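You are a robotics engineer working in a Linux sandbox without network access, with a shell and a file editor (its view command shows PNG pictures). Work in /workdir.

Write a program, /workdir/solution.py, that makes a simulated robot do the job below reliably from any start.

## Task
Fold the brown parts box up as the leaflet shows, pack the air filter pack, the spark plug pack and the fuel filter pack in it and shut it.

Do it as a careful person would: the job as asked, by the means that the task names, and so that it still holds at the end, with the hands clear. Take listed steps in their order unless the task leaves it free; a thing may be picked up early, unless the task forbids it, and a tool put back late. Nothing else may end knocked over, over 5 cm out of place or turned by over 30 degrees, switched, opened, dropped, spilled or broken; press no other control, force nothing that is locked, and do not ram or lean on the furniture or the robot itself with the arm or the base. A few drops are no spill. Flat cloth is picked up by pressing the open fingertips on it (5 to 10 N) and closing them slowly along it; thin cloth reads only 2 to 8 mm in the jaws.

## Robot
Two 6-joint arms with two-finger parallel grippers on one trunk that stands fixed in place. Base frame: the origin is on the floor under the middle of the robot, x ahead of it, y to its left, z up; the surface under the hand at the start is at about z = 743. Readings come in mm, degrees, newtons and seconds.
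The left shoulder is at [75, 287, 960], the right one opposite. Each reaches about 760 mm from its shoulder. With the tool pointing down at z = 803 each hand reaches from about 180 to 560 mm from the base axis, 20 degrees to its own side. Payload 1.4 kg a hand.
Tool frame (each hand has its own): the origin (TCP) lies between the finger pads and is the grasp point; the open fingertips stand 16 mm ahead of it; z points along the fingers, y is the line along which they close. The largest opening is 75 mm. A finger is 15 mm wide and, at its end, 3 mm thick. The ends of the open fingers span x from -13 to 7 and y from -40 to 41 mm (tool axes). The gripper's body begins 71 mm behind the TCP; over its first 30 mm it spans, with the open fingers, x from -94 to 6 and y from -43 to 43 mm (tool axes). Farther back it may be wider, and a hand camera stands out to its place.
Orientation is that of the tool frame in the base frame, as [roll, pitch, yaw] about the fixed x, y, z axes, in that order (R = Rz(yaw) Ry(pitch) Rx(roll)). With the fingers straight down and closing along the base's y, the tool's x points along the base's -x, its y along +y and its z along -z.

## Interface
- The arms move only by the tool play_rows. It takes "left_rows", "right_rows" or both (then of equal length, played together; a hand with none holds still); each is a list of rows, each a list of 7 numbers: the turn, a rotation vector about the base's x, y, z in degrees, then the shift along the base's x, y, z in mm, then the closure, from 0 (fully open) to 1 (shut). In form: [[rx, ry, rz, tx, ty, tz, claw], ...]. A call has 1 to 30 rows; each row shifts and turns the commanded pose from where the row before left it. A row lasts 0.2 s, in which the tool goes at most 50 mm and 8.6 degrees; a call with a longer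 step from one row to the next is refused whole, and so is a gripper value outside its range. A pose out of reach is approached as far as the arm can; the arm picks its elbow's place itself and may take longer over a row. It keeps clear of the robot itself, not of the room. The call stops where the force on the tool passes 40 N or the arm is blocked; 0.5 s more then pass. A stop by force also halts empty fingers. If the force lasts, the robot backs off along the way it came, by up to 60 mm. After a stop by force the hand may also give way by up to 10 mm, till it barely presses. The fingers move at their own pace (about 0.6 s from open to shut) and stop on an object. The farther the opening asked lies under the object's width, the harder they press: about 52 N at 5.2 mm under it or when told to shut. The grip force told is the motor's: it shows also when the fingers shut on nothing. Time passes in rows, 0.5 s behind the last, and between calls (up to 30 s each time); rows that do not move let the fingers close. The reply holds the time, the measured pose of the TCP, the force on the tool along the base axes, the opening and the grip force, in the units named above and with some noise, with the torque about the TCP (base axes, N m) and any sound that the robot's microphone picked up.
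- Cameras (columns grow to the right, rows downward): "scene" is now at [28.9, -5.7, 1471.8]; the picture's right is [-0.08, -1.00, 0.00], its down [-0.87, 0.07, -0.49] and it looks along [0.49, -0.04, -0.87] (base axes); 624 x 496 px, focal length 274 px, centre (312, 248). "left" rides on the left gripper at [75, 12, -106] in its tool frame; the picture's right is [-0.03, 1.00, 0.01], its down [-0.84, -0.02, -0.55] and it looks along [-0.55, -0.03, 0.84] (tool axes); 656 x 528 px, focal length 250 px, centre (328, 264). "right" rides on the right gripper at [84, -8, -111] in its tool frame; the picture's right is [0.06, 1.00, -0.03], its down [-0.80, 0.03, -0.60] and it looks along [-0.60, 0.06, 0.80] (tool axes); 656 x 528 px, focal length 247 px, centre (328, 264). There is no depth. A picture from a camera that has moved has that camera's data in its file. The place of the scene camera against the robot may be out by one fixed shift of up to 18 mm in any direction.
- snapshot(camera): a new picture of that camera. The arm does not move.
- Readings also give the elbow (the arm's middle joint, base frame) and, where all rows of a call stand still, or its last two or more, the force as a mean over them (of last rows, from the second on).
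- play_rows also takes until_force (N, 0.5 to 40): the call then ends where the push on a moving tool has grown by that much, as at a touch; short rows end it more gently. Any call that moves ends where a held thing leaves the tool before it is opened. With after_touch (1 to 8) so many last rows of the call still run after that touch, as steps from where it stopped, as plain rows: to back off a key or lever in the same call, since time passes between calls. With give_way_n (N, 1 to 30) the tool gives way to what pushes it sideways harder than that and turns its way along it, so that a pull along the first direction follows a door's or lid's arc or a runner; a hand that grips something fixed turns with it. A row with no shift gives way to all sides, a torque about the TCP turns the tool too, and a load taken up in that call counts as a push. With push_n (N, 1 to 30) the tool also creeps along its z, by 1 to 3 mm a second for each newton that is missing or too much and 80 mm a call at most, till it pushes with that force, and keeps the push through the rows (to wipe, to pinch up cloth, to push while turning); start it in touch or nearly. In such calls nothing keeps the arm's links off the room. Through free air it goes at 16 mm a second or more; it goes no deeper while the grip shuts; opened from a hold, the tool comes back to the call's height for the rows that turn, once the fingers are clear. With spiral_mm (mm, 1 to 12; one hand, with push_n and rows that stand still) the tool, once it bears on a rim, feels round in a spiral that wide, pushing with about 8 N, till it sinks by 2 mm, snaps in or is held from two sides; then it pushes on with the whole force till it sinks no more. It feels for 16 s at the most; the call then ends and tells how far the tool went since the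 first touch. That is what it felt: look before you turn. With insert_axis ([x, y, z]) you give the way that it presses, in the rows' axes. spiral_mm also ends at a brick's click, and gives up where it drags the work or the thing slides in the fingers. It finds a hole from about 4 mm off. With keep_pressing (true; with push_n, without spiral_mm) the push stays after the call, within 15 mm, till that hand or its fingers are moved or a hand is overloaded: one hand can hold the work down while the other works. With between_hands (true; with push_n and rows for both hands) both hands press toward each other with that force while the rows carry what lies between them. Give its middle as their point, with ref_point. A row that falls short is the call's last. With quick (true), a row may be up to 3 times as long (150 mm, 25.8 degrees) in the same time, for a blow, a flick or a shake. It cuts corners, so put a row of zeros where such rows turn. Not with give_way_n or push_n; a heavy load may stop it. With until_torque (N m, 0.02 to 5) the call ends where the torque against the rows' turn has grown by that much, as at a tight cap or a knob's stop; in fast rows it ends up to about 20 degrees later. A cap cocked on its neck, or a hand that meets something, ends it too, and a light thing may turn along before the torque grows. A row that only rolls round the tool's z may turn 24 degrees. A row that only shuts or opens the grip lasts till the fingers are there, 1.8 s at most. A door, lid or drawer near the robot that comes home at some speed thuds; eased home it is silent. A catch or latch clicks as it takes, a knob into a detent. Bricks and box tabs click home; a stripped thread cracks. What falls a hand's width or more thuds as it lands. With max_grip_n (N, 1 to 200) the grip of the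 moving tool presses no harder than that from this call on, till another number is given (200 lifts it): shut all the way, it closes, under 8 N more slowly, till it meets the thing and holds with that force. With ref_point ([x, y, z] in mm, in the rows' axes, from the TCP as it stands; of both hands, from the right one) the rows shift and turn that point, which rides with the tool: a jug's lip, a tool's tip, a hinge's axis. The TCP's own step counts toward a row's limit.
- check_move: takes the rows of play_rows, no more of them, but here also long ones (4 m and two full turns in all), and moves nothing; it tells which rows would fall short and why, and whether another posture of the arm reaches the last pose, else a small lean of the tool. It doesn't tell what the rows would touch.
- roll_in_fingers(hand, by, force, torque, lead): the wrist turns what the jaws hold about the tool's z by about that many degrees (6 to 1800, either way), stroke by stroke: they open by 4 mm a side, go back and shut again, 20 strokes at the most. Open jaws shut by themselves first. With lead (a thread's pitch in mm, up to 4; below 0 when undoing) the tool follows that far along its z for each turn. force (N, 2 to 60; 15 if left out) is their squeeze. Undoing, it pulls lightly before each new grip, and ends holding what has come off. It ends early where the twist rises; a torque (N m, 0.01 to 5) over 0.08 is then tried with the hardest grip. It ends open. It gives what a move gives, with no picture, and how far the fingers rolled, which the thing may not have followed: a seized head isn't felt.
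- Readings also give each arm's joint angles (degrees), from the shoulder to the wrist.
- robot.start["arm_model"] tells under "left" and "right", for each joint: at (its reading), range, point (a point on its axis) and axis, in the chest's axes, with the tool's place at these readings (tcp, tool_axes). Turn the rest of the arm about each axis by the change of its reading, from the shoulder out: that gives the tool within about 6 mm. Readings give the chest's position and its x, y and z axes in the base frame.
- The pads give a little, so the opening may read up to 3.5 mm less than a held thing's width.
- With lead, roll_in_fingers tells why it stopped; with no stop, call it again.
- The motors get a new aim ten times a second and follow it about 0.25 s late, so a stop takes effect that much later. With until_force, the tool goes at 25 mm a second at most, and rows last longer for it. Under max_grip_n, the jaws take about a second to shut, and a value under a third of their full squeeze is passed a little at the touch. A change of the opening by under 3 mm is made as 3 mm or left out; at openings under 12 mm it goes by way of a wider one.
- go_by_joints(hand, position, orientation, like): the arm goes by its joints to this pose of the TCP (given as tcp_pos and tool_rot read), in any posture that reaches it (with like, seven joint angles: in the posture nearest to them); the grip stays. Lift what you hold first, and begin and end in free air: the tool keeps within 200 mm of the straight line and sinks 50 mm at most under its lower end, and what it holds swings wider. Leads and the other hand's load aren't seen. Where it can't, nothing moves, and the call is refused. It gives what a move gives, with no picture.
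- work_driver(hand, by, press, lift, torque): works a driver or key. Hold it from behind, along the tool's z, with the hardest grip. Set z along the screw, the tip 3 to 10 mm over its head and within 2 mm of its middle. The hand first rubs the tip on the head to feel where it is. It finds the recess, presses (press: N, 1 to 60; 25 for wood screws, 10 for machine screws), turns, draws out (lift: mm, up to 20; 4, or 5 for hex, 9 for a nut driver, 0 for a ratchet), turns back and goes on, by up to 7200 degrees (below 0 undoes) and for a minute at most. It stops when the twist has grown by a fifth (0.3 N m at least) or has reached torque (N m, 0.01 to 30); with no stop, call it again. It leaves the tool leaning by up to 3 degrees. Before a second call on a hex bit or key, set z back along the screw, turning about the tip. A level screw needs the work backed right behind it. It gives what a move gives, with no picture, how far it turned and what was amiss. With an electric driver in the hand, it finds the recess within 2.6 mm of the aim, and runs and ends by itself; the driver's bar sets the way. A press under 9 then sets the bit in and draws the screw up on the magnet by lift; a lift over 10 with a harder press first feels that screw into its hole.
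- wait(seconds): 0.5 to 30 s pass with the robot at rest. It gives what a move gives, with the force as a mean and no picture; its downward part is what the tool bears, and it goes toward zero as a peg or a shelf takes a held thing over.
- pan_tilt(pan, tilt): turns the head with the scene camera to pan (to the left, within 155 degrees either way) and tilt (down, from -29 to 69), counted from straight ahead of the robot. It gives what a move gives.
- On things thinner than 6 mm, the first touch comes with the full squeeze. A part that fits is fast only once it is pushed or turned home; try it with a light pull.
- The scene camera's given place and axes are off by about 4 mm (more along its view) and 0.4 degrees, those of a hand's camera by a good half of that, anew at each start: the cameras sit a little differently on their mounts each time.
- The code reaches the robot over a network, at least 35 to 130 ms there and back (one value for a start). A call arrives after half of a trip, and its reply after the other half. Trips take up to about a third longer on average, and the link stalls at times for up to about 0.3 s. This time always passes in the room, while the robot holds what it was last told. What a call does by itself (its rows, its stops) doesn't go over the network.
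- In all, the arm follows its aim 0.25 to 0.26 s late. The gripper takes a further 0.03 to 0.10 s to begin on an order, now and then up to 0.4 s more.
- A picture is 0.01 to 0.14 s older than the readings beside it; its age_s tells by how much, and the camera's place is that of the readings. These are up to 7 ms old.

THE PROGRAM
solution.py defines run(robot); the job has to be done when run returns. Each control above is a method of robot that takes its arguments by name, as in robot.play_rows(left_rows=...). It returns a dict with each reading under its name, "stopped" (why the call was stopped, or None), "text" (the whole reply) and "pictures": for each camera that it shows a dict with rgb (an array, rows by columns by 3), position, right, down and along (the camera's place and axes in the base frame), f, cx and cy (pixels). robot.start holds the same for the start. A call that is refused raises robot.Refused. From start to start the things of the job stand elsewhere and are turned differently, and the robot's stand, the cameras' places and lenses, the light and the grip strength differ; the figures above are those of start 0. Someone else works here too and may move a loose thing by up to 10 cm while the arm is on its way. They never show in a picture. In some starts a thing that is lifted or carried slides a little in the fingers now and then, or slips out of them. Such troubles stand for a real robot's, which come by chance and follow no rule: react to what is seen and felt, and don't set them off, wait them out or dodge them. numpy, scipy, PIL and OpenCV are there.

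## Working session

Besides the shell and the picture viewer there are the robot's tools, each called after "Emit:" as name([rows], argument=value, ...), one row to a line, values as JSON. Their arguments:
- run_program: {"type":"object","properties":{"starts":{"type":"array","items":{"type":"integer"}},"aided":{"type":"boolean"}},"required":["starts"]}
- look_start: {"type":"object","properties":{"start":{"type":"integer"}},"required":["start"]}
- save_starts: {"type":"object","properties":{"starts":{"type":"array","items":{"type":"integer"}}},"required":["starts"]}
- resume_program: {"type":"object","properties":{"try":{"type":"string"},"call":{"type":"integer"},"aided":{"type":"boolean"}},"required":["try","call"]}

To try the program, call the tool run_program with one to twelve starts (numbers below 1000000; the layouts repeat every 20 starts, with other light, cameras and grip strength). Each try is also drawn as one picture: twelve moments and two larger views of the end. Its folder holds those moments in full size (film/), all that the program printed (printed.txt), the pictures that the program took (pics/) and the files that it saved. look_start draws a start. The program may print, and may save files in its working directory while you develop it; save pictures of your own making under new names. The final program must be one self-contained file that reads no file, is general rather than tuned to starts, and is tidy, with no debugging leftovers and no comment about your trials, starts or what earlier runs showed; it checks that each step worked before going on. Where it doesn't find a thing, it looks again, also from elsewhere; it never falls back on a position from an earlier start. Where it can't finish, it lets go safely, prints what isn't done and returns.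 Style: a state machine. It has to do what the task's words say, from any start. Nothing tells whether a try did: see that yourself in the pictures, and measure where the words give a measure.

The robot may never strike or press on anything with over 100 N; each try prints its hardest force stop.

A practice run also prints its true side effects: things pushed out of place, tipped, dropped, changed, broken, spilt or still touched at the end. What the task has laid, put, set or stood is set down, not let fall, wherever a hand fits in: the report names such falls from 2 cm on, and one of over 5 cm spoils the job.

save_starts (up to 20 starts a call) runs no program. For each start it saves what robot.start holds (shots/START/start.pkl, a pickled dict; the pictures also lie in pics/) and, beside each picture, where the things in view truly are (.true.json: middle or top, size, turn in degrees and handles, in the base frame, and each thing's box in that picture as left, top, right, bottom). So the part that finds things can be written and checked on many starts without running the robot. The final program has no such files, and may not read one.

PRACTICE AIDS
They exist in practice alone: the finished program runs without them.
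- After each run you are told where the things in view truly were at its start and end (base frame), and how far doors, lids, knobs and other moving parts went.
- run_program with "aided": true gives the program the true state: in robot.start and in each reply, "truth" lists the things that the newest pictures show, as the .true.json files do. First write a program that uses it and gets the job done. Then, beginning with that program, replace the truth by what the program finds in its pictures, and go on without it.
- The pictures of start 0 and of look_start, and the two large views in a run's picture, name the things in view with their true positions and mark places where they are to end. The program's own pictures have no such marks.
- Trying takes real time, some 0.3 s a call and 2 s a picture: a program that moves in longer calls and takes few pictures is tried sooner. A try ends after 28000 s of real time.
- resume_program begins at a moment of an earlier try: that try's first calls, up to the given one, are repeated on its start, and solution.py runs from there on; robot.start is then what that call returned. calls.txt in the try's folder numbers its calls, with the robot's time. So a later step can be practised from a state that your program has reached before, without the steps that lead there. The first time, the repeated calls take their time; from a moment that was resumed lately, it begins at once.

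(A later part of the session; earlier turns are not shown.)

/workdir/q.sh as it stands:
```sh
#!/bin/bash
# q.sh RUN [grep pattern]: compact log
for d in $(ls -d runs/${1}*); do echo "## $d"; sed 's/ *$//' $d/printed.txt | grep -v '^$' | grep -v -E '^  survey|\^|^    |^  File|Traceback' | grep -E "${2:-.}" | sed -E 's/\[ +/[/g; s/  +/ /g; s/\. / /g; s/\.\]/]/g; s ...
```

Emit:
resume_program(try="053_start21", call=315, aided=true)

```text
start 21: the program ran to its end; ended at 997 s after 376 calls; force stops 0; side effects: none; picture: runs/054_start21/film.png
truly, at the start (base frame, mm): brown parts box middle [324.0, -102.0, 734.0], turned 2.0 degrees; air filter pack middle [324.0, -352.0, 743.0], turned 176.0 degrees; brown parts box inside top [324.0, -101.0, 735.0], turned 2.0 degrees; spark plug pack middle [484.0, -377.0, 745.0], turned -32.0 degrees; fuel filter pack middle [420.0, 357.0, 744.0], turned -130.0 degrees; brown parts box back wall middle [321.0, 6.0, 734.0], turned to -0.0 degrees (shut 90.0, open 0.0); brown parts box lid middle [318.0, 109.0, 734.0], turned to 0.0 degrees (shut 90.0, open 0.0); brown parts box left back ear middle [198.0, 2.0, 734.0], turned to 0.0 degrees (shut 90.0, open 0.0); brown parts box left lid wing middle [205.0, 109.0, 734.0], turned to 0.0 degrees (shut 90.0, open 0.0); brown parts box inner wall middle [328.0, -270.0, 734.0], turned to -0.0 degrees (shut 90.0, open 0.0); brown parts box wall top middle [328.0, -241.0, 734.0], turned to -0.0 degrees (shut 90.0, open 0.0); brown parts box lid flap middle [315.0, 207.0, 734.0], turned to 0.0 degrees (shut 90.0, open 0.0); brown parts box front wall middle [327.0, -211.0, 734.0], turned to -0.0 degrees (shut 90.0, open 0.0); brown parts box right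 lid wing middle [430.0, 115.0, 734.0], turned to 0.0 degrees (shut 90.0, open 0.0); brown parts box right back ear middle [444.0, 8.0, 734.0], turned to 0.0 degrees (shut 90.0, open 0.0); brown parts box left side middle [201.0, -106.0, 734.0], turned to 0.0 degrees (shut 90.0, open 0.0)
truly, at the end (base frame, mm): brown parts box middle [397.0, -92.0, 734.0], turned -4.0 degrees; air filter pack middle [394.0, -88.0, 746.0], turned -94.0 degrees; spark plug pack middle [340.0, -85.0, 748.0], turned 86.0 degrees; brown parts box left front ear middle [324.0, -165.0, 761.0], turned to 89.6 degrees (shut 90.0, open 0.0); brown parts box wall top middle [391.0, -170.0, 787.0], turned to 88.4 degrees (shut 90.0, open 0.0); brown parts box front wall middle [391.0, -173.0, 761.0], turned to 89.5 degrees (shut 90.0, open 0.0); brown parts box inner wall middle [392.0, -166.0, 761.0], turned to 90.9 degrees (shut 90.0, open 0.0); brown parts box lid flap middle [392.0, -162.0, 760.0], turned to 85.8 degrees (shut 90.0, open 0.0); brown parts box left side middle [300.0, -85.0, 761.0], turned to 89.7 degrees (shut 90.0, open 0.0); brown parts box left lid wing middle [308.0, -81.0, 764.0], turned to 98.9 degrees (shut 90.0, open 0.0); brown parts box lid middle [397.0, -85.0, 784.0], turned to 94.0 degrees (shut 90.0, open 0.0)
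truly, parts that move: brown parts box back wall turns from 90 (shut) to 0 (open) degrees: -0 at the start, -1 to 90.5 on the way, 87.8 at the end; brown parts box lid turns from 90 (shut) to 0 (open) degrees: 0 at the start, -0.4 to 94 on the way, 94 at the end; brown parts box left back ear turns from 90 (shut) to 0 (open) degrees: 0 at the start, -37.2 to 162.5 on the way, 89.5 at the end; brown parts box left lid wing turns from 90 (shut) to 0 (open) degrees: 0 at the start, 0 to 170.3 on the way, 98.9 at the end; brown parts box inner wall turns from 90 (shut) to 0 (open) degrees: -0 at the start, -0.7 to 108.6 on the way, 90.9 at the end; brown parts box wall top turns from 90 (shut) to 0 (open) degrees: -0 at the start, -0 to 91.8 on the way, 88.4 at the end; brown parts box lid flap turns from 90 (shut) to 0 (open) degrees: 0 at the start, 0 to 129.9 on the way, 85.8 at the end; brown parts box front wall turns from 90 (shut) to 0 (open) degrees: -0 at the start, -0.1 to 91.3 on the way, 89.5 at the end
```

```bash
cd /workdir && ./q.sh 054 | grep -v -E 'locate.* (0\.[789]|1\.0)|^ hold|seek|sight|pick|width|lack|^T (air|spa|fue)|^T end' | awk '/== pack/{p=1} /== back/{p=0} !p'
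```

```text
## runs/054_start21
== exp call 315 t 455.9
 pry 70.0 55.4 35 [0 -0.7 -1.2]
T n325 389 -90 734 0 0 d [-2 7 2] bear+=93 bear-=86 side+=88 side-=85 fear+=87 fear-=88
 pry 65.3 55.1 56 [0.3 9 -0.3]
T n330 397 -85 734 -1 0 d [-10 2 2] side+=92 fear+=95
 pry 71.6 54.8 51 [0.8 3.7 -1 ]
T n335 398 -85 734 -2 0 d [-11 2 2] side+=87 fear+=80 rim=7
 pry 71.3 56.8 46 [1.3 -0.1 -0.9]
T n340 398 -85 734 -2 0 d [-11 2 2] fear+=77 inner=15 rim=30
T pry:inner n345 398 -84 734 -2 0 d [-11 1 2] inner=2 rim=10
== front2 call 346 t 502.6
 locate right 0.67 179 [3.1 1.4 -0.6] {'inner': -12.0}
 9/1 17/1 23/0 28/0 33/1 39/1 44/1 48/1 54/1 61/1 68/1 74/1 82/1 89/1
T n369 399 -84 734 -2 0 d [-9 2 2] side+=82 fear+=86 front=72 inner=10 rim=24
 6/1 19/1 30/1 40/1 49/1 59/2 69/2 78/3 86/3 94/4 99/5
 pinch 18.2 [-1.8 -69.3 10.4]
 pinch 8.6 [-1.9 -73.4 10.3]
 pinch 8.6 [-2 -73.8 10.3]
T n386 399 -84 734 -2 0 d [-9 2 2] side+=88 side-=88 fear+=90 front=90 inner=108 rim=72
 latch 0 8.6 [-2 -74.5 8.7] 0
 latch -6 8.9 [-2.1 -74.8 8.6] 0
 latch -12 10.6 [-2.4 -74.3 8.5] 0
 # 390 heard: click, click
 latch -12 12.2 [-2.2 -75.3 8.5] 2
T latch_front n393 399 -84 734 -2 0 d [-9 2 2] inner=100 rim=79
 press [-3.8 -76 50.3]
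T press_down:right n403 399 -84 734 -2 0 d [-3 7 2] inner=89 rim=90
== back call 606 t 882.0
 wall 8.9
 flap 11.6
T n616 398 -80 734 -1 0 d [-2 4 2] lid=12 flap=49
 7/0 12/0 16/0 20/0 24/0 28/0 32/0 35/0 38/0 41/0 44/0 47/0 51/0 54/0 58/0 61/0 64/0 68/0 71/0 75/0 79/0 83/0 87/0 91/0 95/0
 13/2 19/1 24/1
T n647 398 -80 734 -1 0 d [-2 4 2] back=90 lid=24 flap=66
T raise_back n650 398 -81 734 -1 0 d [-2 5 2] back=54 lid=9
== shut call 651 t 945.0
T n655 399 -83 734 -2 0 d [-3 8 2] back=90 bear-=90 lid=52
 lag [-0.1 11.2 1.5]
T n668 398 -80 734 -3 0 d [-2 5 2] back=85 bear+=90 lid=72 flap=111
 lag [2.4 1.7 -4 ]
T n673 398 -78 734 -3 0 d [-2 3 2] lid=81 flap=108
T n676 397 -92 734 -4 0 d [-1 17 2] flap=93
T swing_lid n679 397 -92 734 -4 0 d [-1 17 2]
 press [-0.8 -63.1 48.4]
T press_down:right n686 397 -92 734 -4 0 d [-1 17 2] back=88 lid=94 flap=86
```

```bash
cd /workdir && wc -l src/*.py && cat src/main.py src/x.py && cat build.py && cat q.sh
```

```text
   231 src/arm.py
    78 src/dev.py
    16 src/exp.py
    44 src/exp1.py
    10 src/exp2.py
   105 src/find.py
   277 src/fold.py
   465 src/job.py
    69 src/job0.py
   465 src/job1.py
    98 src/kin.py
   113 src/main.py
    53 src/model.py
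   168 src/pack.py
   413 src/view.py
   300 src/work.py
    10 src/x.py
  2915 total


# ---- The job, as a state machine ----

class Job(Packer):
    """Each state does one step, checks it and names the next state."""

    def __init__(self, robot):
        super().__init__(robot)
        self.goal = None
        self.load = None
        self.packed = []

    def survey(self):
        survey = self.find_blank()
        self.calibrate(survey, self.before_robot(*WORK_POSES[0]), FAR_STANDS)
        self.seek(PACKS)
        self.bench = Bench(next(self.look_around()), self.box, self.packs.values())
        self.goal = self.choose_work_pose()
        note("goal", self.goal[:2, 3], np.degrees(self.goal[1, 0]))
        return "clear"

    def clear(self):
        zone = self.work_zone(*[self.on_the_way(self.goal, t) for t in np.linspace(0.1, 1, 10)])
        for name, pack in self.packs.items():
            if (zone & self.bench.cover([pack.corners(-5)])).any():
                self.move_pack(name, self.free_spots(name, zone | self.bench.cover(blank_shapes(self.box), 14)))
                self.seek(PACKS)
                return "clear"
        return "place"

    def place(self):
        survey = self.find_blank()
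        shift, turn = gap(self.box @ pose([0, 40, 0]), self.goal @ pose([0, 40, 0]))
        note("off", round(shift), round(turn))
        if shift > 7 or turn > 2.5:
            self.slide(self.goal)
            return "place"
        self.calibrate(survey, self.box, NEAR_STANDS)
        return "sides"

    def sides(self):
        self.pry("side+", self.fore, -30)
        self.pry("side-", self.fore, -20)
        self.fold_side("side+")
        self.fold_side("side-")
        return "ears"

    def ears(self):
        for hand, ear in ((self.aft, "bear"), (self.fore, "fear")):
            holder = self.other(hand)
            self.park(hand)
            self.hold(holder, (0, 70 * self.end(holder)), self.across(holder, 5, 32), 22.0)
            for tag in "-+":
                self.fold_ear(ear + tag, hand, 162.0 if ear == "bear" else 154.0)
            self.park(hand)
            self.let_go(holder)
        return "front"

    def front(self):
        self.park(self.aft)
        self.pry("inner", self.fore, -15, (24,))
        self.park(self.fore)
        self.hold(self.aft, (0, 40), self.across(self.aft, 5, 32), 24.0)
        self.rig.clicks = 0
        self.roll_front()
        self.latch_front()
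        self.angles.update(dict.fromkeys(("front", "rim", "inner", "fear+", "fear-", "side+", "side-"), 90.0))
        self.let_go(self.aft)
        self.park(self.aft)
        rim, R = np.array([0, -76.5, 55.0]), self.across(self.fore)
        self.hover(self.fore, rim, R, claw=1.0)
        self.locate(self.fore, 7.0)
        self.press_down(self.fore, rim, R, 28.0)
        self.park(self.fore)
        return "pack"

    def pack(self):
        for name in PACKS:
            if name not in self.packed:
                self.seek([name])
                self.box_pack(name)
                self.packed.append(name)
                return "pack"
        return "wings"

    def wings(self):
        self.park(*HANDS)
        for name in ("wing+", "wing-", "flap"):
            self.pry(name, self.aft, 235 * abs(sign_of(name)))
        for name in ("wing+", "wing-", "flap"):
            self.fold_lid_panel(name)
        self.park(self.aft)
        return "back"

    def back(self):
        self.raise_back()
        return "shut"

    def shut(self):
        self.locate(self.fore)
        self.swing_lid()
        top = np.array([0, -62.0, 54.0])
        self.hover(self.fore, top, hand_frame(), claw=1.0, height=60)
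        self.press_down(self.fore, top, hand_frame(), 6.0)
        self.park(*HANDS)
        return None


def run(robot):
    job, state = Job(robot), "survey"
    while state:
        state = getattr(job, state)()

def exp(self):
    self.park(self.aft)
    self.pry("inner", self.fore, -22, (24,33,33,33))
    return "front2"
def front2(self):
    self.pry=lambda *a:None
    self.front(); del self.pry
    return "pack"
Job.exp=exp; Job.front2=front2
import sys,glob,base64,os,re
# build.py final | [stop=STATE] [from=RUN:TAG[:CALL]] [as=STATE] [extra=mod]
o=dict(a.split('=') if '=' in a else (a,1) for a in sys.argv[1:])
mods=['kin','model','arm','view','find','work','fold','pack','main']
rd=lambda m:open(f'/workdir/src/{m}.py').read()
src=''.join(map(rd,mods))
if 'final' in o:
    src=re.sub(r'(?m)^ *note(\.truth)?\(.*\n','',src)
else:
    res='None'
    if 'from' in o:
        r,tag,*c=o['from'].split(':')
        f=sorted(glob.glob(f'/workdir/runs/{r}*/state_{tag}_{c[0] if c else "*"}.pkl'),key=lambda f:int(f[:-4].split('_')[-1]))[0]; n=int(f[:-4].split('_')[-1])
        res=repr((n,base64.b64encode(open(f,'rb').read()).decode(),o.get('as',tag))); print('resume',os.path.basename(os.path.dirname(f)),n)
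    src+=rd('dev')+(rd(o['extra']) if 'extra' in o else '')+f'\nRESUME={res}\nSTOP={o.get("stop")!r}\n'
open('/workdir/solution.py','w').write(src)
#!/bin/bash
# q.sh RUN [grep pattern]: compact log
for d in $(ls -d runs/${1}*); do echo "## $d"; sed 's/ *$//' $d/printed.txt | grep -v '^$' | grep -v -E '^  survey|\^|^    |^  File|Traceback' | grep -E "${2:-.}" | sed -E 's/\[ +/[/g; s/  +/ /g; s/\. / /g; s/\.\]/]/g; s/ filter pack| plug pack//g; s/the commanded pose is now the measured one//' | cut -c1-${W:-170}; done
```

```bash
cd /workdir && cat src/fold.py
```

```text
# ---- Folding ----

FRONT_WALL = np.array([0, -78.0, 28.0])


def sign_of(name):
    return {"+": 1, "-": -1}.get(name[-1], 0)


def lid_lifting(a):
    return Stance(hand_frame(0, (0, -38)), (0, -1, 0), np.interp(a, (10, 50, 90), (197, 190, 172)), 0.0)


def lid_closing(a):
    return Stance(hand_frame(0, (0, -36)), (0, -1, 0), min(116, 53 / np.sin(np.radians(max(a, 1)))), np.interp(a, (5, 25), (0, OPENING)))


class Folder(Workplace):
    """The folding moves."""

    def pry(self, name, hand, along, tilts=(21, 33), press=24.0, squeeze=12.0):
        """Gives a flat panel its first set: one finger pins its parent while the other lifts its edge."""
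        crease, arm = Crease(name, self.angles, along), self.arm[hand]
        spot = crease.origin + crease.out * (panel_length(name) + 6 - OPENING) + UP * THICK / 2

        def R(a):
            return hand_frame(0, crease.out[:2] * a) @ DOWN @ upright

        def pin(a, width, down, lift, **more):
            way = self.way(spot, R(a), open_finger(R(0), -crease.out, width), -UP * down, **more)
            way.also = (self.flip @ open_finger(R(0), crease.out, width), self.box[:3, :3] @ crease.tangent(a) * lift)
            return way

        for lean in (0, 6, 12, 18):
            upright = self.across(hand, 0, lean) if sign_of(name) else hand_frame(0, (lean, 0))
            if arm.solve_anew(pose([6, 0, 0]) @ pin(-2.5, OPENING, 0, 0).T) is not None:
                break
        self.hover(hand, spot, R(-2.5), open_finger(R(0), -crease.out), claw=0.0)
        self.locate(hand)
        self.rig.move(hand, [self.way(spot + UP * 9, R(-2.5), open_finger(R(0), -crease.out)), pin(-2.5, OPENING, 0, 0, rows=3)])
        for tilt in tilts:
            self.rig.move(hand, [pin(-2.5, OPENING, press - 6, -10, rows=3)])
            self.rig.move(hand, [pin(-2.5, OPENING - 8, press, -8, claw=20 / OPENING), pin(-2.5, OPENING - 8, press, -8, rows=6)], max_grip_n=squeeze)
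            width = arm.width
            self.rig.move(hand, [pin(a, width - a ** 2 / 200, press, min(a, 5.0)) for a in np.linspace(0, tilt, 7)])
            reached = crease.polar(self.tip(hand, open_finger(R(0), crease.out, arm.width)))[0]
            note("pry", width, arm.width, round(reached), self.tip(hand, open_finger(R(0), -crease.out, arm.width)) - spot)
            note.truth(self, hand)
            self.rig.move(hand, [pin(a, width - a ** 2 / 200, press, 2.0) for a in np.arange(tilt - 6, 5, -6)]
                          + [pin(5, OPENING, press, 0, claw=0.0), pin(5, OPENING, press, 0, rows=2)])
        self.rig.move(hand, [pin(5, OPENING, 0, 0)], max_grip_n=200)
        self.angles[name] = set_of(reached + 8)
        self.rise(hand)

    def on_arc(self, crease, stance, angle, force=0.0, **more):
        s = stance(angle)
        push = crease.tangent(angle - 5) * force - crease.radial(angle - 5) * s.press
        return self.way(crease.point(angle, s.radius) + UP * s.lift, s.R, s.finger, push, 1 - s.width / OPENING, **more)

    def crank(self, hand, crease, stance, stop, force=1.5, most=16.0, stride=16.0):
        """Pushes a panel round its crease, with as much force as it asks for; gives the angle reached and the force."""
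        angle = crease.polar(self.tip(hand, stance(0).finger))[0]
        for _ in range(36):
            aim = min(angle + stride, stop + 4)
            self.rig.move(hand, [self.on_arc(crease, stance, aim, force, rows=2)])
            angle = crease.polar(self.tip(hand, stance(aim).finger))[0]
            note("%.0f/%.0f" % (angle, force), end="")
            if angle > stop - 2 or force >= most:
                break
            force = float(np.clip(force + np.clip(0.15 * (aim - angle - 3), -1.5, 2.0), 0.0, most))
        note()
        return angle, force

    def overfold(self, name, hand, along, stop, most):
        """Folds a pried panel over its parent and lets it spring back."""
        crease, length, s = Crease(name, self.angles, along), panel_length(name), sign_of(name)

        def stance(a):
            radius, press = length - 11 * np.sin(np.radians(np.clip(a + 10, 0, 90))), np.interp(a, (25, 60), (3, 0))
            if s == 0:
                return Stance(hand_frame(0, (0, -np.interp(a, (60, 150), (36, 20)))), -crease.out, radius, 0.0, press)
            R = self.across(hand, -s * np.interp(a, (40, 100), (10, 7)), np.interp(a, (40, 120), (18, 28)))
            return Stance(R, crease.out, radius, OPENING, press)

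        outset, edge = stance(0), crease.point(0, length * np.cos(np.radians(self.angles[name])))
        self.hover(hand, edge + crease.out * 14, outset.R, outset.finger, 1 - outset.width / OPENING)
        self.locate(hand, loose={name: 8})
        self.rig.move(hand, [self.way(edge + crease.out * 14 + UP * 6, outset.R, outset.finger, exact=False),
                             self.way(edge + crease.out * 8, outset.R, outset.finger, rows=2, exact=False),
                             self.way(edge, outset.R, outset.finger, -crease.out * 3, rows=3, exact=False)])
        angle, force = self.crank(hand, crease, stance, stop, 2.0, most)
        note.truth(self, hand)
        self.rig.move(hand, [self.on_arc(crease, stance, a, min(force, 6) * max(0, a - 80) / 100) for a in np.arange(angle - 8, 60, -10)])
        self.angles[name] = set_of(min(angle + 10, 176))
        self.rise(hand)

    def fold_side(self, name):
        s = sign_of(name)
        hand, holder = (self.fore, self.aft)[::s]
        self.park(hand)
        self.hold(holder, (-45 * s, 40 * s), self.across(holder, 15 if s > 0 else -8, 35), 27.0)
        self.overfold(name, hand, -55 * s, 158.0, 16.0)
        self.angles.update({"fear" + name[-1]: -35.0, "bear" + name[-1]: -35.0})
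        R = self.across(hand, 10 * s, 26)
        self.hover(hand, np.array([68 * s, -55 * s, 38]), R, claw=1.0)
        self.rig.move(hand, [self.way((x * s, -55 * s, z), R, step=10, rows=2) for x, z in ((68, 38), (112, 38), (112, 38), (88, 40), (88, 70))])
        self.angles[name] -= 12
        self.park(hand)
        self.let_go(holder)

    def fold_ear(self, name, hand, stop=154.0):
        """Leads an ear round by its lower edge, far enough that it stays square to its side, and stands that side up."""
        s, e, side = sign_of(name), self.end(hand), "side" + name[-1]
        crease = Crease(name, {side: 90}, s * (96.5 + 11))

        def stance(a):
            R = self.across(hand, -s * np.interp(a, (50, 120), (9, 0)), 26)
            return Stance(R, (s, 0, 0), np.interp(a, (20, 90, 160), (48, 35, 40)), lift=np.interp(a, (10, 80, 150), (0, 8, 3)))

        outset = stance(0)
        self.hover(hand, crease.point(-70, outset.radius), outset.R, outset.finger, claw=0.0, height=65)
        self.locate(hand, loose={side: 8, name: 8})
        self.rig.move(hand, [self.on_arc(crease, stance, a, step=20, exact=False) for a in (-70, -55, -40)])
        angle, _ = self.crank(hand, crease, stance, stop, 1.0, 6.0)
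        note.truth(self, hand)
        self.angles[name] = set_of(angle + 10)
        R = self.across(hand, 3 * s, 26)
        nudge = ((122, 100, 25), (122, 62, 30), (95, 62, 30), (104, 62, 30), (106, 62, 70))
        self.rig.move(hand, [self.on_arc(crease, stance, a) for a in (135, 115, 95, 70, 45, 15) if a < angle]
                      + [self.way((s * x, e * y, z), R, outset.finger, step=15) for x, y, z in nudge])
        self.angles[side] = 88.0
        self.rise(hand)

    def roll_front(self):
        """Raises the front wall and rolls the inner wall down over the ears; the other hand holds the floor."""
        hand, wall, roll = self.fore, Crease("front", {}), Crease("rim", {"front": 90})
        roll.origin = roll.origin + (0, 3.5, 2.5)

        def lifting(a):
            return Stance(hand_frame(0, (0, np.interp(a, (30, 90), (36, 26)))), (0, 1, 0), np.interp(a, (5, 60), (104, 99)),
                          np.interp(a, (30, 70), (0, 54)), np.interp(a, (25, 50), (2.0, 0)))

        def rolling(a):
            lean = np.interp(a, (0, 80, 160), (26, 16, 0))
            width = min(54.0, (roll.point(a, 43)[1] + 83.5) / np.cos(np.radians(lean))) if a > 80 else 54.0
            return Stance(hand_frame(0, (0, lean)), (0, 1, 0), 43.0, width)

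        outset = lifting(0)
        self.hover(hand, wall.point(0, 125), outset.R, outset.finger, claw=1.0)
        self.locate(hand, loose={"inner": 8})
        self.rig.move(hand, [self.way(wall.point(0, 125) + UP * 3, outset.R, outset.finger),
                             self.way(wall.point(0, 106) + UP * 1, outset.R, outset.finger, (0, 2, 0), rows=3)])
        _, force = self.crank(hand, wall, lifting, 88, 1.0, 8.0, 9.0)
        note.truth(self, hand)
        _, force = self.crank(hand, roll, rolling, 100, force, 10.0)
        self.rig.move(hand, [self.way(roll.point(a, 43), rolling(a).R, rolling(a).finger, -UP * force, 1 - rolling(a).width / OPENING, rows=3)
                             for a in (115, 130, 145)], max_grip_n=25)
        self.rig.move(hand, [self.way((0, -70, 9), hand_frame(), push=-UP * 3, rows=3)])
        for grip in (25, 35, 200):
            self.rig.move(hand, [self.way((0, -77, 10), hand_frame(), claw=1.0, rows=2), Way(rows=5)], max_grip_n=grip)
            note("pinch", self.arm[hand].width, self.tip(hand))
        note.truth(self, hand)

    def latch_front(self):
        """Rocks the pinched front wall until both its tabs have clicked into their slots; gives the number of clicks."""
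        hand, p = self.fore, np.array([0, -77.0, 14.0])
        for lean, down, grip in ((0, 20, 200), (-6, 20, 200), (-12, 20, 200), (-12, 20, 25), (-17, 22, 25)):
            if self.rig.clicks >= 2:
                break
            way = self.way(p, hand_frame(0, (0, lean)), claw=1.0, push=-UP * down, rows=3)
            self.rig.move(hand, [way, way], max_grip_n=grip)
            note("latch", lean, self.arm[hand].width, self.tip(hand), self.rig.clicks)
        self.rig.move(hand, [Way(claw=0.5, rows=3), self.way(p, hand_frame(), rows=3)], max_grip_n=200)
        self.rise(hand)
        return self.rig.clicks

    def press_down(self, hand, p, R, force):
        """Presses the shut fingers on a point; gives the height at which they come to rest."""
        self.rig.move(hand, [self.way(p + UP * 25, R), self.way(p, R, step=6), self.way(p, R, push=-UP * force, rows=3), self.way(p, R, push=-UP * force, rows=2)])
        height = self.tip(hand)[2]
        note("press", self.tip(hand))
        self.let_go(hand)
        return height

    def clamp(self):
        """Holds the tray by its front wall."""
        hand = self.fore
        self.hover(hand, FRONT_WALL, hand_frame(), claw=0.55, height=55)
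        self.locate(hand)
        self.rig.move(hand, [self.way(FRONT_WALL, hand_frame(), step=15), Way(claw=1.0, rows=4), Way(rows=3),
                             self.way(FRONT_WALL, hand_frame(0, (0, -3)), push=-UP * 15)], max_grip_n=200)
        note("wall", self.arm[hand].width)

    def unclamp(self):
        self.rig.move(self.fore, [self.way(FRONT_WALL, hand_frame()), Way(claw=0.55, rows=3), self.way(FRONT_WALL + UP * 55, hand_frame())])

    def tuck_ear(self, name):
        """Folds a back ear of the locked tray as far as it goes."""
        hand, s = self.aft, sign_of(name)
        crease = Crease(name, {"side" + name[-1]: 90}, s * (96.5 + 28))
        begin = max(-70, self.angles[name] - 45)

        def stance(a):
            return Stance(self.across(hand, 0, 26), (s, 0, 0), np.interp(a, (20, 90, 160), (42, 35, 40)))

        outset = stance(begin)
        self.hover(hand, crease.point(begin, outset.radius), outset.R, outset.finger, claw=0.0, height=65)
        self.locate(hand, loose={name: 8})
        self.rig.move(hand, [self.on_arc(crease, stance, begin + a, step=20) for a in (0, 15, 30)])
        angle, _ = self.crank(hand, crease, stance, 162, 1.0, 6.0)
        self.angles[name] = set_of(angle + 16)
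        self.rig.move(hand, [self.on_arc(crease, stance, a) for a in (150, 135, 115, 95, 70) if a < angle] + [Way()])
        self.rise(hand)

    def fold_lid_panel(self, name):
        s = sign_of(name)
        self.park(self.aft)
        self.hold(self.fore, (-40 * s, 160 if s else 170), self.across(self.fore, 5 + 8 * s, 32))
        self.overfold(name, self.aft, 255 * abs(s), 176.0 if s else 120.0, 9.0)
        self.let_go(self.fore)

    def raise_back(self):
        """Folds the back wall up by the lid, while the other hand holds the box by its front wall."""
        hand, back, lid = self.aft, Crease("back", {}), Crease("lid", {"back": 90})
        grasp = Crease("flap", {}).point(self.angles["flap"], 24, 0)

        def carried(a, lean=None, **more):
            return self.way(back.point(a, 206.5, 0), hand_frame(0, (0, min(a, 12) if lean is None else lean)), np.array([0, 0, 24.0]), **more)

        self.clamp()
        self.hover(hand, grasp, hand_frame(), claw=0.25)
        self.rig.move(hand, [self.way((*grasp[:2], 8), hand_frame()), carried(0, claw=1.0, rows=4), Way(rows=9)], max_grip_n=15)
        note("flap", self.arm[hand].width)
        self.rig.move(hand, [carried(a) for a in range(4, 53, 4)])
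        note.truth(self, self.fore)
        self.rig.move(hand, [carried(a) for a in range(46, 19, -6)] + [carried(18, 0), carried(18, 0, claw=0.6, rows=3)])
        R = lid_lifting(0).R
        self.rig.move(hand, [self.way((0, 255, 155), hand_frame()), self.way((0, 330, 130), R, claw=1.0, exact=False),
                             self.way((0, 310, 8), R, exact=False), self.on_arc(back, lid_lifting, 2, rows=3)], max_grip_n=200)
        self.crank(hand, back, lid_lifting, 95, 0.5, 5.0, 6.0)
        self.crank(hand, lid, lid_closing, 24, 1.5, 6.0, 7.0)
        note.truth(self, self.fore)
        self.rig.move(hand, [self.on_arc(back, lid_lifting, a) for a in (90, 80, 70, 60)])
        self.unclamp()
        self.angles.update(back=48, lid=16)

    def swing_lid(self):
        """Swings the lid over; the front hand then takes it between its fingers and tucks the flap in."""
        hand, guide = self.aft, self.fore
        back, lid = Crease("back", {}), Crease("lid", {"back": 90})
        slope = hand_frame(0, (0, 45))

        def fork(a, radius, width, lean):
            R = hand_frame(0, (0, lean))
            return lid.point(a, radius), R, open_finger(R, (0, 1, 0), width), 1 - width / OPENING

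        self.rig.move(guide, [self.way((0, -100, 75), slope, claw=1.0), self.way((0, -95, 46), slope), self.way((0, -85.5, 45), slope, rows=2)])
        self.rig.move(hand, [self.on_arc(back, lid_lifting, a, 0.5) for a in range(65, 100, 5)]
                      + [self.on_arc(lid, lid_closing, a, 1.5) for a in range(18, 63, 4)])
        note.truth(self, guide)
        p, R, finger, claw = fork(44, 140, OPENING, 12)
        self.rig.move(guide, [self.way((0, -125, 55), slope), self.way((0, -130, 175), R), self.way(p + UP * 15, R, finger, claw=claw, rows=3)])
        lag = self.steer(guide, [fork(a, 140, OPENING, 8) for a in (56, 64, 67, 67)])
        self.rig.move(hand, [self.way((0, 85, 38), lid_closing(0).R, claw=1.0, rows=6)])
        lag = self.steer(guide, [fork(66, 141, 48, 8), fork(66, 130, 46, 12), fork(66, 118, 44, 18)] + [fork(65, r, 44, 20) for r in (109, 103, 103)], lag)
        note("lag", lag)
        note.truth(self, guide)
        lag = self.steer(guide, [fork(a, 103, 44, 20) for a in (70, 74, 77, 78)], lag)
        note("lag", lag)
        note.truth(self, guide)
        self.steer(guide, [fork(79, 109, 60, 16), fork(79, 113, OPENING, 10)], lag * UP)
        note.truth(self, guide)
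        self.let_go(hand)
        self.let_go(guide)
        self.angles.update(back=87, lid=84, flap=90)
```

```bash
cd /workdir && cat src/work.py
```

```text
# ---- The workplace ----

BENCH_Z = 742.0
SAFE = 120.0         # fingertip height over the card at which the hands travel
DRAG_FLEX = 8.0      # how far a dragged fingertip trails its readings
WORK_POSES = [(390, -85, 0)] + [(x, y, yaw) for x in range(380, 411, 5) for y in range(-130, -39, 15) for yaw in range(-9, 10, 3)]
FAR_STANDS = ((-45, (15, 10), (0, (10, 100), 170)), (-10, (25, 0), (40, (-110, 200), 120)))
NEAR_STANDS = ((-45, (15, 10), (0, (10, 100), 150)), (-90, (0, 10), (100, (-80, 80), 70)),
               (0, (10, 0), (-30, (-110, 140), 80)), (-90, (0, 25), (-100, (-30, 30), 60)))


def hand_frame(yaw=0.0, lean=(0.0, 0.0)):
    """Tool orientation: turned by yaw about the vertical, then its fingers swung toward +x and +y by lean."""
    return rot([lean[1], -lean[0], 0]) @ rz(yaw) @ DOWN


def open_finger(R, toward, opening=OPENING):
    """Tip of the open finger that lies toward this direction."""
    return np.array([3.0, np.sign(R[:, 1] @ toward) * opening / 2, 16.0])


def set_of(angle):
    """The angle to which a crease springs back from a fold."""
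    return max(0.0, 0.54 * (angle - 9))


def panel_length(name):
    """How far a panel reaches from its crease."""
    _, point, away, outline = PANELS[name]
    return float(((np.array(outline) - point) @ away).max())


class Crease:
    """Polar coordinates about a panel's crease, in the box frame."""

    def __init__(self, name, angles, along=0.0):
        parent, point, away, _ = PANELS[name]
        T = panel_poses(angles)[parent]
        self.origin = apply(T, [*(np.array(point) + along * np.abs(away[::-1])), 0])
        self.out, self.up = T[:3, :3] @ [*away, 0], T[:3, 2]

    def radial(self, angle):
        return self.out * np.cos(np.radians(angle)) + self.up * np.sin(np.radians(angle))

    def tangent(self, angle):
        return self.radial(angle + 90)

    def point(self, angle, radius, off=THICK / 2):
        """A point on the panel's outer face."""
        return self.origin + radius * self.radial(angle) - off * self.tangent(angle)

    def polar(self, p, off=THICK / 2):
        a, b = (p - self.origin) @ self.out, (p - self.origin) @ self.up
        radius = np.hypot(a, b)
        return (np.degrees(np.arctan2(b, a) + off / radius) + 90) % 360 - 90, radius


class Stance:
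    """How a hand stands to a panel that it pushes with the finger lying toward the given direction."""

    def __init__(self, R, toward, radius, width=OPENING, press=0.0, lift=0.0):
        self.R, self.radius, self.width, self.press, self.lift = R, radius, width, press, lift
        self.finger = open_finger(R, toward, width)


class Workplace:
    """The two hands at the box. The box frame has x away from the robot and y toward the lid."""

    def __init__(self, robot):
        self.rig = Rig(robot)
        self.arm = self.rig.arm
        self.scene_fix = np.zeros(6)
        self.bench = None
        self.box = pose([0, 0, BENCH_Z])
        self.angles = dict.fromkeys(NAMES[1:], 0.0)
        self.flip = np.eye(3)            # mirrors the tool where the box frame is a mirrored one
        self.fore, self.aft = "right", "left"

    def set_box(self, place):
        mirrored = np.cos(np.radians(place[3])) < 0
        self.box = flat_pose(place) @ np.diag([-1.0 if mirrored else 1.0, 1, 1, 1])
        self.flip = np.diag([1.0, -1.0 if mirrored else 1.0, 1.0])
        self.fore, self.aft = ("left", "right") if mirrored else ("right", "left")

    def before_robot(self, x, y, yaw):
        """A box frame before the robot, with y and yaw counted toward the lid's side."""
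        return np.diag([1.0, self.flip[1, 1], 1, 1]) @ flat_pose([x, y, self.box[2, 3], yaw])

    def other(self, hand):
        return self.aft if hand == self.fore else self.fore

    def end(self, hand):
        """The way along the box's y that this hand's shoulder lies."""
        return -1 if hand == self.fore else 1

    def across(self, hand, lean_x=0.0, lean_in=0.0):
        """Orientation with the jaws across the box and the camera toward the hand's shoulder."""
        return hand_frame(-90 * self.end(hand), (lean_x, -lean_in * self.end(hand)))

    def way(self, p, R, local=TIP, push=None, claw=None, frame=None, **more):
        """A way point given in the box frame."""
        B = self.box if frame is None else frame
        A, local = B[:3, :3], self.flip @ local
        return Way(tool_at(apply(B, p), A @ R @ self.flip, local), claw, None if push is None else A @ push, local, **more)

    def tip(self, hand, local=TIP):
        return apply(inv(self.box) @ self.arm[hand].true_pose(), self.flip @ local)

    # Moving about

    def leaning(self, hand, T):
        """The pose, leaned as far as it takes to reach it."""
        arm = self.arm[hand]
        return next((P for P in arm.leans(T, TIP, 40) if arm.solve_anew(P) is not None), T)

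    def rise(self, hand, height=SAFE):
        T = self.arm[hand].goal()
        lack = self.box[2, 3] + height - apply(T, TIP)[2]
        if lack > 1:
            self.rig.move(hand, [Way(T), Way(self.leaning(hand, pose(UP * lack) @ T), exact=False)])

    def fly(self, hand, T, claw=None):
        q = self.arm[hand].solve_anew(T)
        if q is None:
            raise Trouble(f"the {hand} hand cannot reach {np.round(T[:3, 3])}")
        return self.rig.play({hand: self.rig.joint_track(hand, q, claw)})

    def hover(self, hand, p, R, local=TIP, claw=None, height=40.0, safe=SAFE):
        """Takes the hand up, over and down to stand above a point."""
        self.rise(hand, safe)
        self.fly(hand, self.leaning(hand, self.way([p[0], p[1], max(safe, p[2] + height)], R, local).T), claw)
        self.rig.move(hand, [self.way(p + UP * height, R, local, exact=False), Way(rows=1)])

    def park(self, *hands, claw=None, safe=SAFE):
        tracks = {}
        for hand in hands:
            arm = self.arm[hand]
            q = arm.solve_anew(pose([250, 420 * arm.side, 970], DOWN))
            if np.abs(q - arm.q).max() > 4 or claw not in (None, arm.claw):
                self.rise(hand, safe)
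                tracks[hand] = self.rig.joint_track(hand, q, claw)
        if tracks:
            self.rig.play(tracks)

    def hold(self, hand, xy, R, force=25.0):
        """Presses the shut fingers on a flat panel."""
        p = np.array([*xy, THICK / 2])
        self.hover(hand, p, R, claw=1.0, height=45.0)
        for share in (1.0, 0.8, 0.6):
            if self.rig.move(hand, [self.way(p + UP * 6, R), self.way(p - UP * 2, R, rows=2), self.way(p, R, push=-UP * force * share)]):
                break
        note("hold", hand, self.tip(hand) - p, self.arm[hand].force)
        if not -28 < self.tip(hand)[2] < 10:
            raise Trouble("the holding finger does not rest on the card")

    def let_go(self, hand):
        """Eases a press off and lifts the hand a little."""
        T = self.arm[hand].goal()
        self.rig.move(hand, [Way(T), Way(pose(UP * 30) @ T, step=6, exact=False)])

    def steer(self, hand, steps, lag=np.zeros(3)):
        """Takes a fingertip through (point, orientation, fingertip, closure) steps, making up for how far it yields."""
        for p, R, local, claw in steps:
            self.rig.move(hand, [self.way(p + lag, R, local, claw=claw, step=10, rows=2)])
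            lag = np.clip(lag + 0.8 * (p - self.tip(hand, local)), -15, 15)
        return lag

    # Looking

    def look(self, camera):
        view = self.rig.look(camera)
        view.fix, view.bench = self.scene_fix, self.bench
        for hand in set(HANDS) - {camera}:
            view.hide(self.arm[hand])
        return view

    def look_around(self):
        """Pictures of the head camera, one way after the other."""
        for pan, tilt in ((0, 62), (35, 62), (-35, 62), (0, 48), (70, 62), (-70, 62)):
            self.rig.take(self.rig.robot.pan_tilt(pan=pan, tilt=tilt))
            yield self.look("scene")

    def locate(self, camera, slid=3.0, loose=None, view=None):
        """Fits the box's place, the hand's errors and some fold angles to a picture; gives the share that fits."""
        view, loose = view or self.look(camera), loose or {}
        base = view.arm.base_offset if view.arm else np.zeros(6)

        def model(x):
            angles = {**self.angles, **{n: self.angles[n] + d for n, d in zip(loose, x[9:])}}
            return self.box @ pose([x[0], x[1], 0], rz(x[2])), base + x[3:9], angles

        def poses(x):
            box, offset, angles = model(x)
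            return inv(view.camera(offset)) @ box @ stacked_poses(angles)

        sigma = np.r_[slid, slid, slid / 2.5, 2 * WANDER_SIGMA, list(loose.values())]
        x = np.zeros(len(sigma))
        for reach in ((24, 16, 10, 5, 3) if view.arm else (9, 6, 4, 3, 3))[0 if slid > 6 else 2:]:
            matches, sought = match_edges(view, poses(x), reach)
            x, e = gauss_newton(lambda x: misses(view, poses(x), matches), x, 0, sigma, max(0.6, reach / 5))
        share = (np.abs(e) < 1.2).sum() / max(sought, 40)
        note("locate", camera, round(share, 2), sought, x[:3], dict(zip(loose, x[9:].round().tolist())))
        if share > 0.45:
            self.box, offset, self.angles = model(x)
            if view.arm:
                view.arm.offset = offset
        return share

    def find_blank(self):
        """Finds the flat blank with the head camera; gives a survey that holds this picture."""
        self.park(*HANDS, claw=0.0)
        for view in self.look_around():
            place, share = find_blank(view, self.box[2, 3])
            survey = Survey(self.arm, place, self.scene_fix)
            note("blank", place, share)
            if share > 0.25 and survey.add(view):
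                self.set_box(survey.place if self.bench is None else place)
                if self.bench is not None:
                    self.locate("scene", 5.0, view=view)
                return survey
        raise Trouble("the flat box is not to be seen")

    def calibrate(self, survey, frame, stands):
        """Finds the hands' and cameras' errors from pictures of the flat blank."""
        for hand in (self.aft, self.fore):
            e, seen = self.end(hand), 0
            for yaw, lean, (x, y, z) in stands:
                self.fly(hand, self.leaning(hand, self.way((x, y[e > 0], z), hand_frame(yaw * e, (lean[0], -lean[1] * e)), frame=frame).T), 0.0)
                self.rig.rest()
                seen += survey.add(self.look(hand))
            self.park(hand)
            note("calibrate", hand, seen, self.arm[hand].offset, self.arm[hand].mount, survey.place)
            if seen < len(stands) / 2:
                raise Trouble(f"the {hand} camera does not see the box where it was")
        self.scene_fix = survey.scene
        self.set_box(survey.place)

    # Sliding the card

    def choose_work_pose(self):
        """The pose within both hands' reach at which the bench bears the box and nothing stands in the way."""
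        borne = np.array([[-80, -20, 0], [-70, 235, 0], [-15, -125, 0], [0, 265, 0]])
        swept = np.vstack([OUTLINE[::6] + 15 * OUTWARD[::6], [[130, 400, 0], [130, -270, 0], [60, 400, 0]]])

        def cost(place):
            B = self.before_robot(*place)
            return (np.linalg.norm((np.array(place) - WORK_POSES[0]) * [1, 0.3, 2])
                    + 6 * max(0, 16 - self.bench.depth(apply(B, borne)).min()) + 3 * max(0, 12 - self.bench.room(apply(B, swept)).min()))

        return self.before_robot(*min(WORK_POSES, key=cost))

    def on_the_way(self, goal, t):
        """The box frame part way to a goal, turning about the blank's middle."""
        middle = pose([0, 70, 0])
        return self.box @ middle @ between(np.eye(4), inv(self.box @ middle) @ goal @ middle, t) @ inv(middle)

    def drag_spot(self, hand, frames):
        """A spot on the card and an orientation with which this hand can follow it through the frames."""
        level = self.before_robot(0, 0, 0)
        rows = (220, 255, 190) if hand == self.aft else (-50, -110, -165)
        for lean in (5, 20, -12, 32):
            for x, y in [(x, y) for x in (0, -60, 60, -115) for y in rows if abs(x) < 90 or y > -130]:
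                R, spots = self.across(hand, lean, 15), np.array([apply(B, [x, y, THICK / 2]) for B in frames])
                ways = [self.way(apply(inv(level), p) + d, R, frame=level) for p in spots for d in ((20, -20 * self.end(hand), 0), (-12, 0, 45))]
                if self.bench.depth(spots).min() > 20 and all(self.arm[hand].solve_anew(w.T) is not None for w in ways):
                    return (x, y), level[:3, :3] @ R
        return None

    def slide(self, goal, force=6.0):
        """Drags the card toward a new pose under two pressing fingertips."""
        for part in (1.0, 0.5, 0.25):
            grips = {hand: self.drag_spot(hand, [self.on_the_way(goal, t * part) for t in (0, 0.5, 1)]) for hand in HANDS}
            if all(grips.values()):
                break
        else:
            raise Trouble("the flat box lies out of reach")
        note("slide", part, [g[0] for g in grips.values()])
        turn = {hand: self.box[:3, :3].T @ R for hand, (_, R) in grips.items()}
        for hand in HANDS:
            self.hold(hand, grips[hand][0], turn[hand], force)
        lag = {hand: np.zeros(3) for hand in HANDS}
        spots = {hand: self.tip(hand) * LEVEL + UP * THICK / 2 for hand in HANDS}

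        def spot(hand, t):
            return apply(inv(self.box) @ self.on_the_way(goal, t * part), spots[hand])

        travel = {hand: spot(hand, 1) - spots[hand] for hand in HANDS}
        count = int(max(map(np.linalg.norm, travel.values())) / 10) + 2
        for shares in [np.linspace(0, 1, count)[1:]] + [(1, 1)] * 4:
            self.rig.play({hand: self.rig.track(hand, [self.way(spot(hand, t) + lag[hand], turn[hand], push=-UP * force, step=10, exact=False)
                                                       for t in shares]) for hand in HANDS})
            for hand in HANDS:
                flex = travel[hand] * DRAG_FLEX / max(np.linalg.norm(travel[hand]), 8.0)
                lag[hand] = np.clip(lag[hand] + 0.8 * (spot(hand, 1) + flex - self.tip(hand)) * LEVEL, -55, 55)
        note("slid", *travel.values(), *lag.values(), *[spot(h, 1) - self.tip(h) for h in HANDS], *[self.arm[h].force for h in HANDS])
        for hand in HANDS:
            p, R = self.tip(hand) * LEVEL + UP * THICK / 2, turn[hand]
            self.rig.move(hand, [self.way(p, R, push=-UP * force, rows=2), self.way(p, R), self.way(p + UP * 45, R, exact=False)])
```

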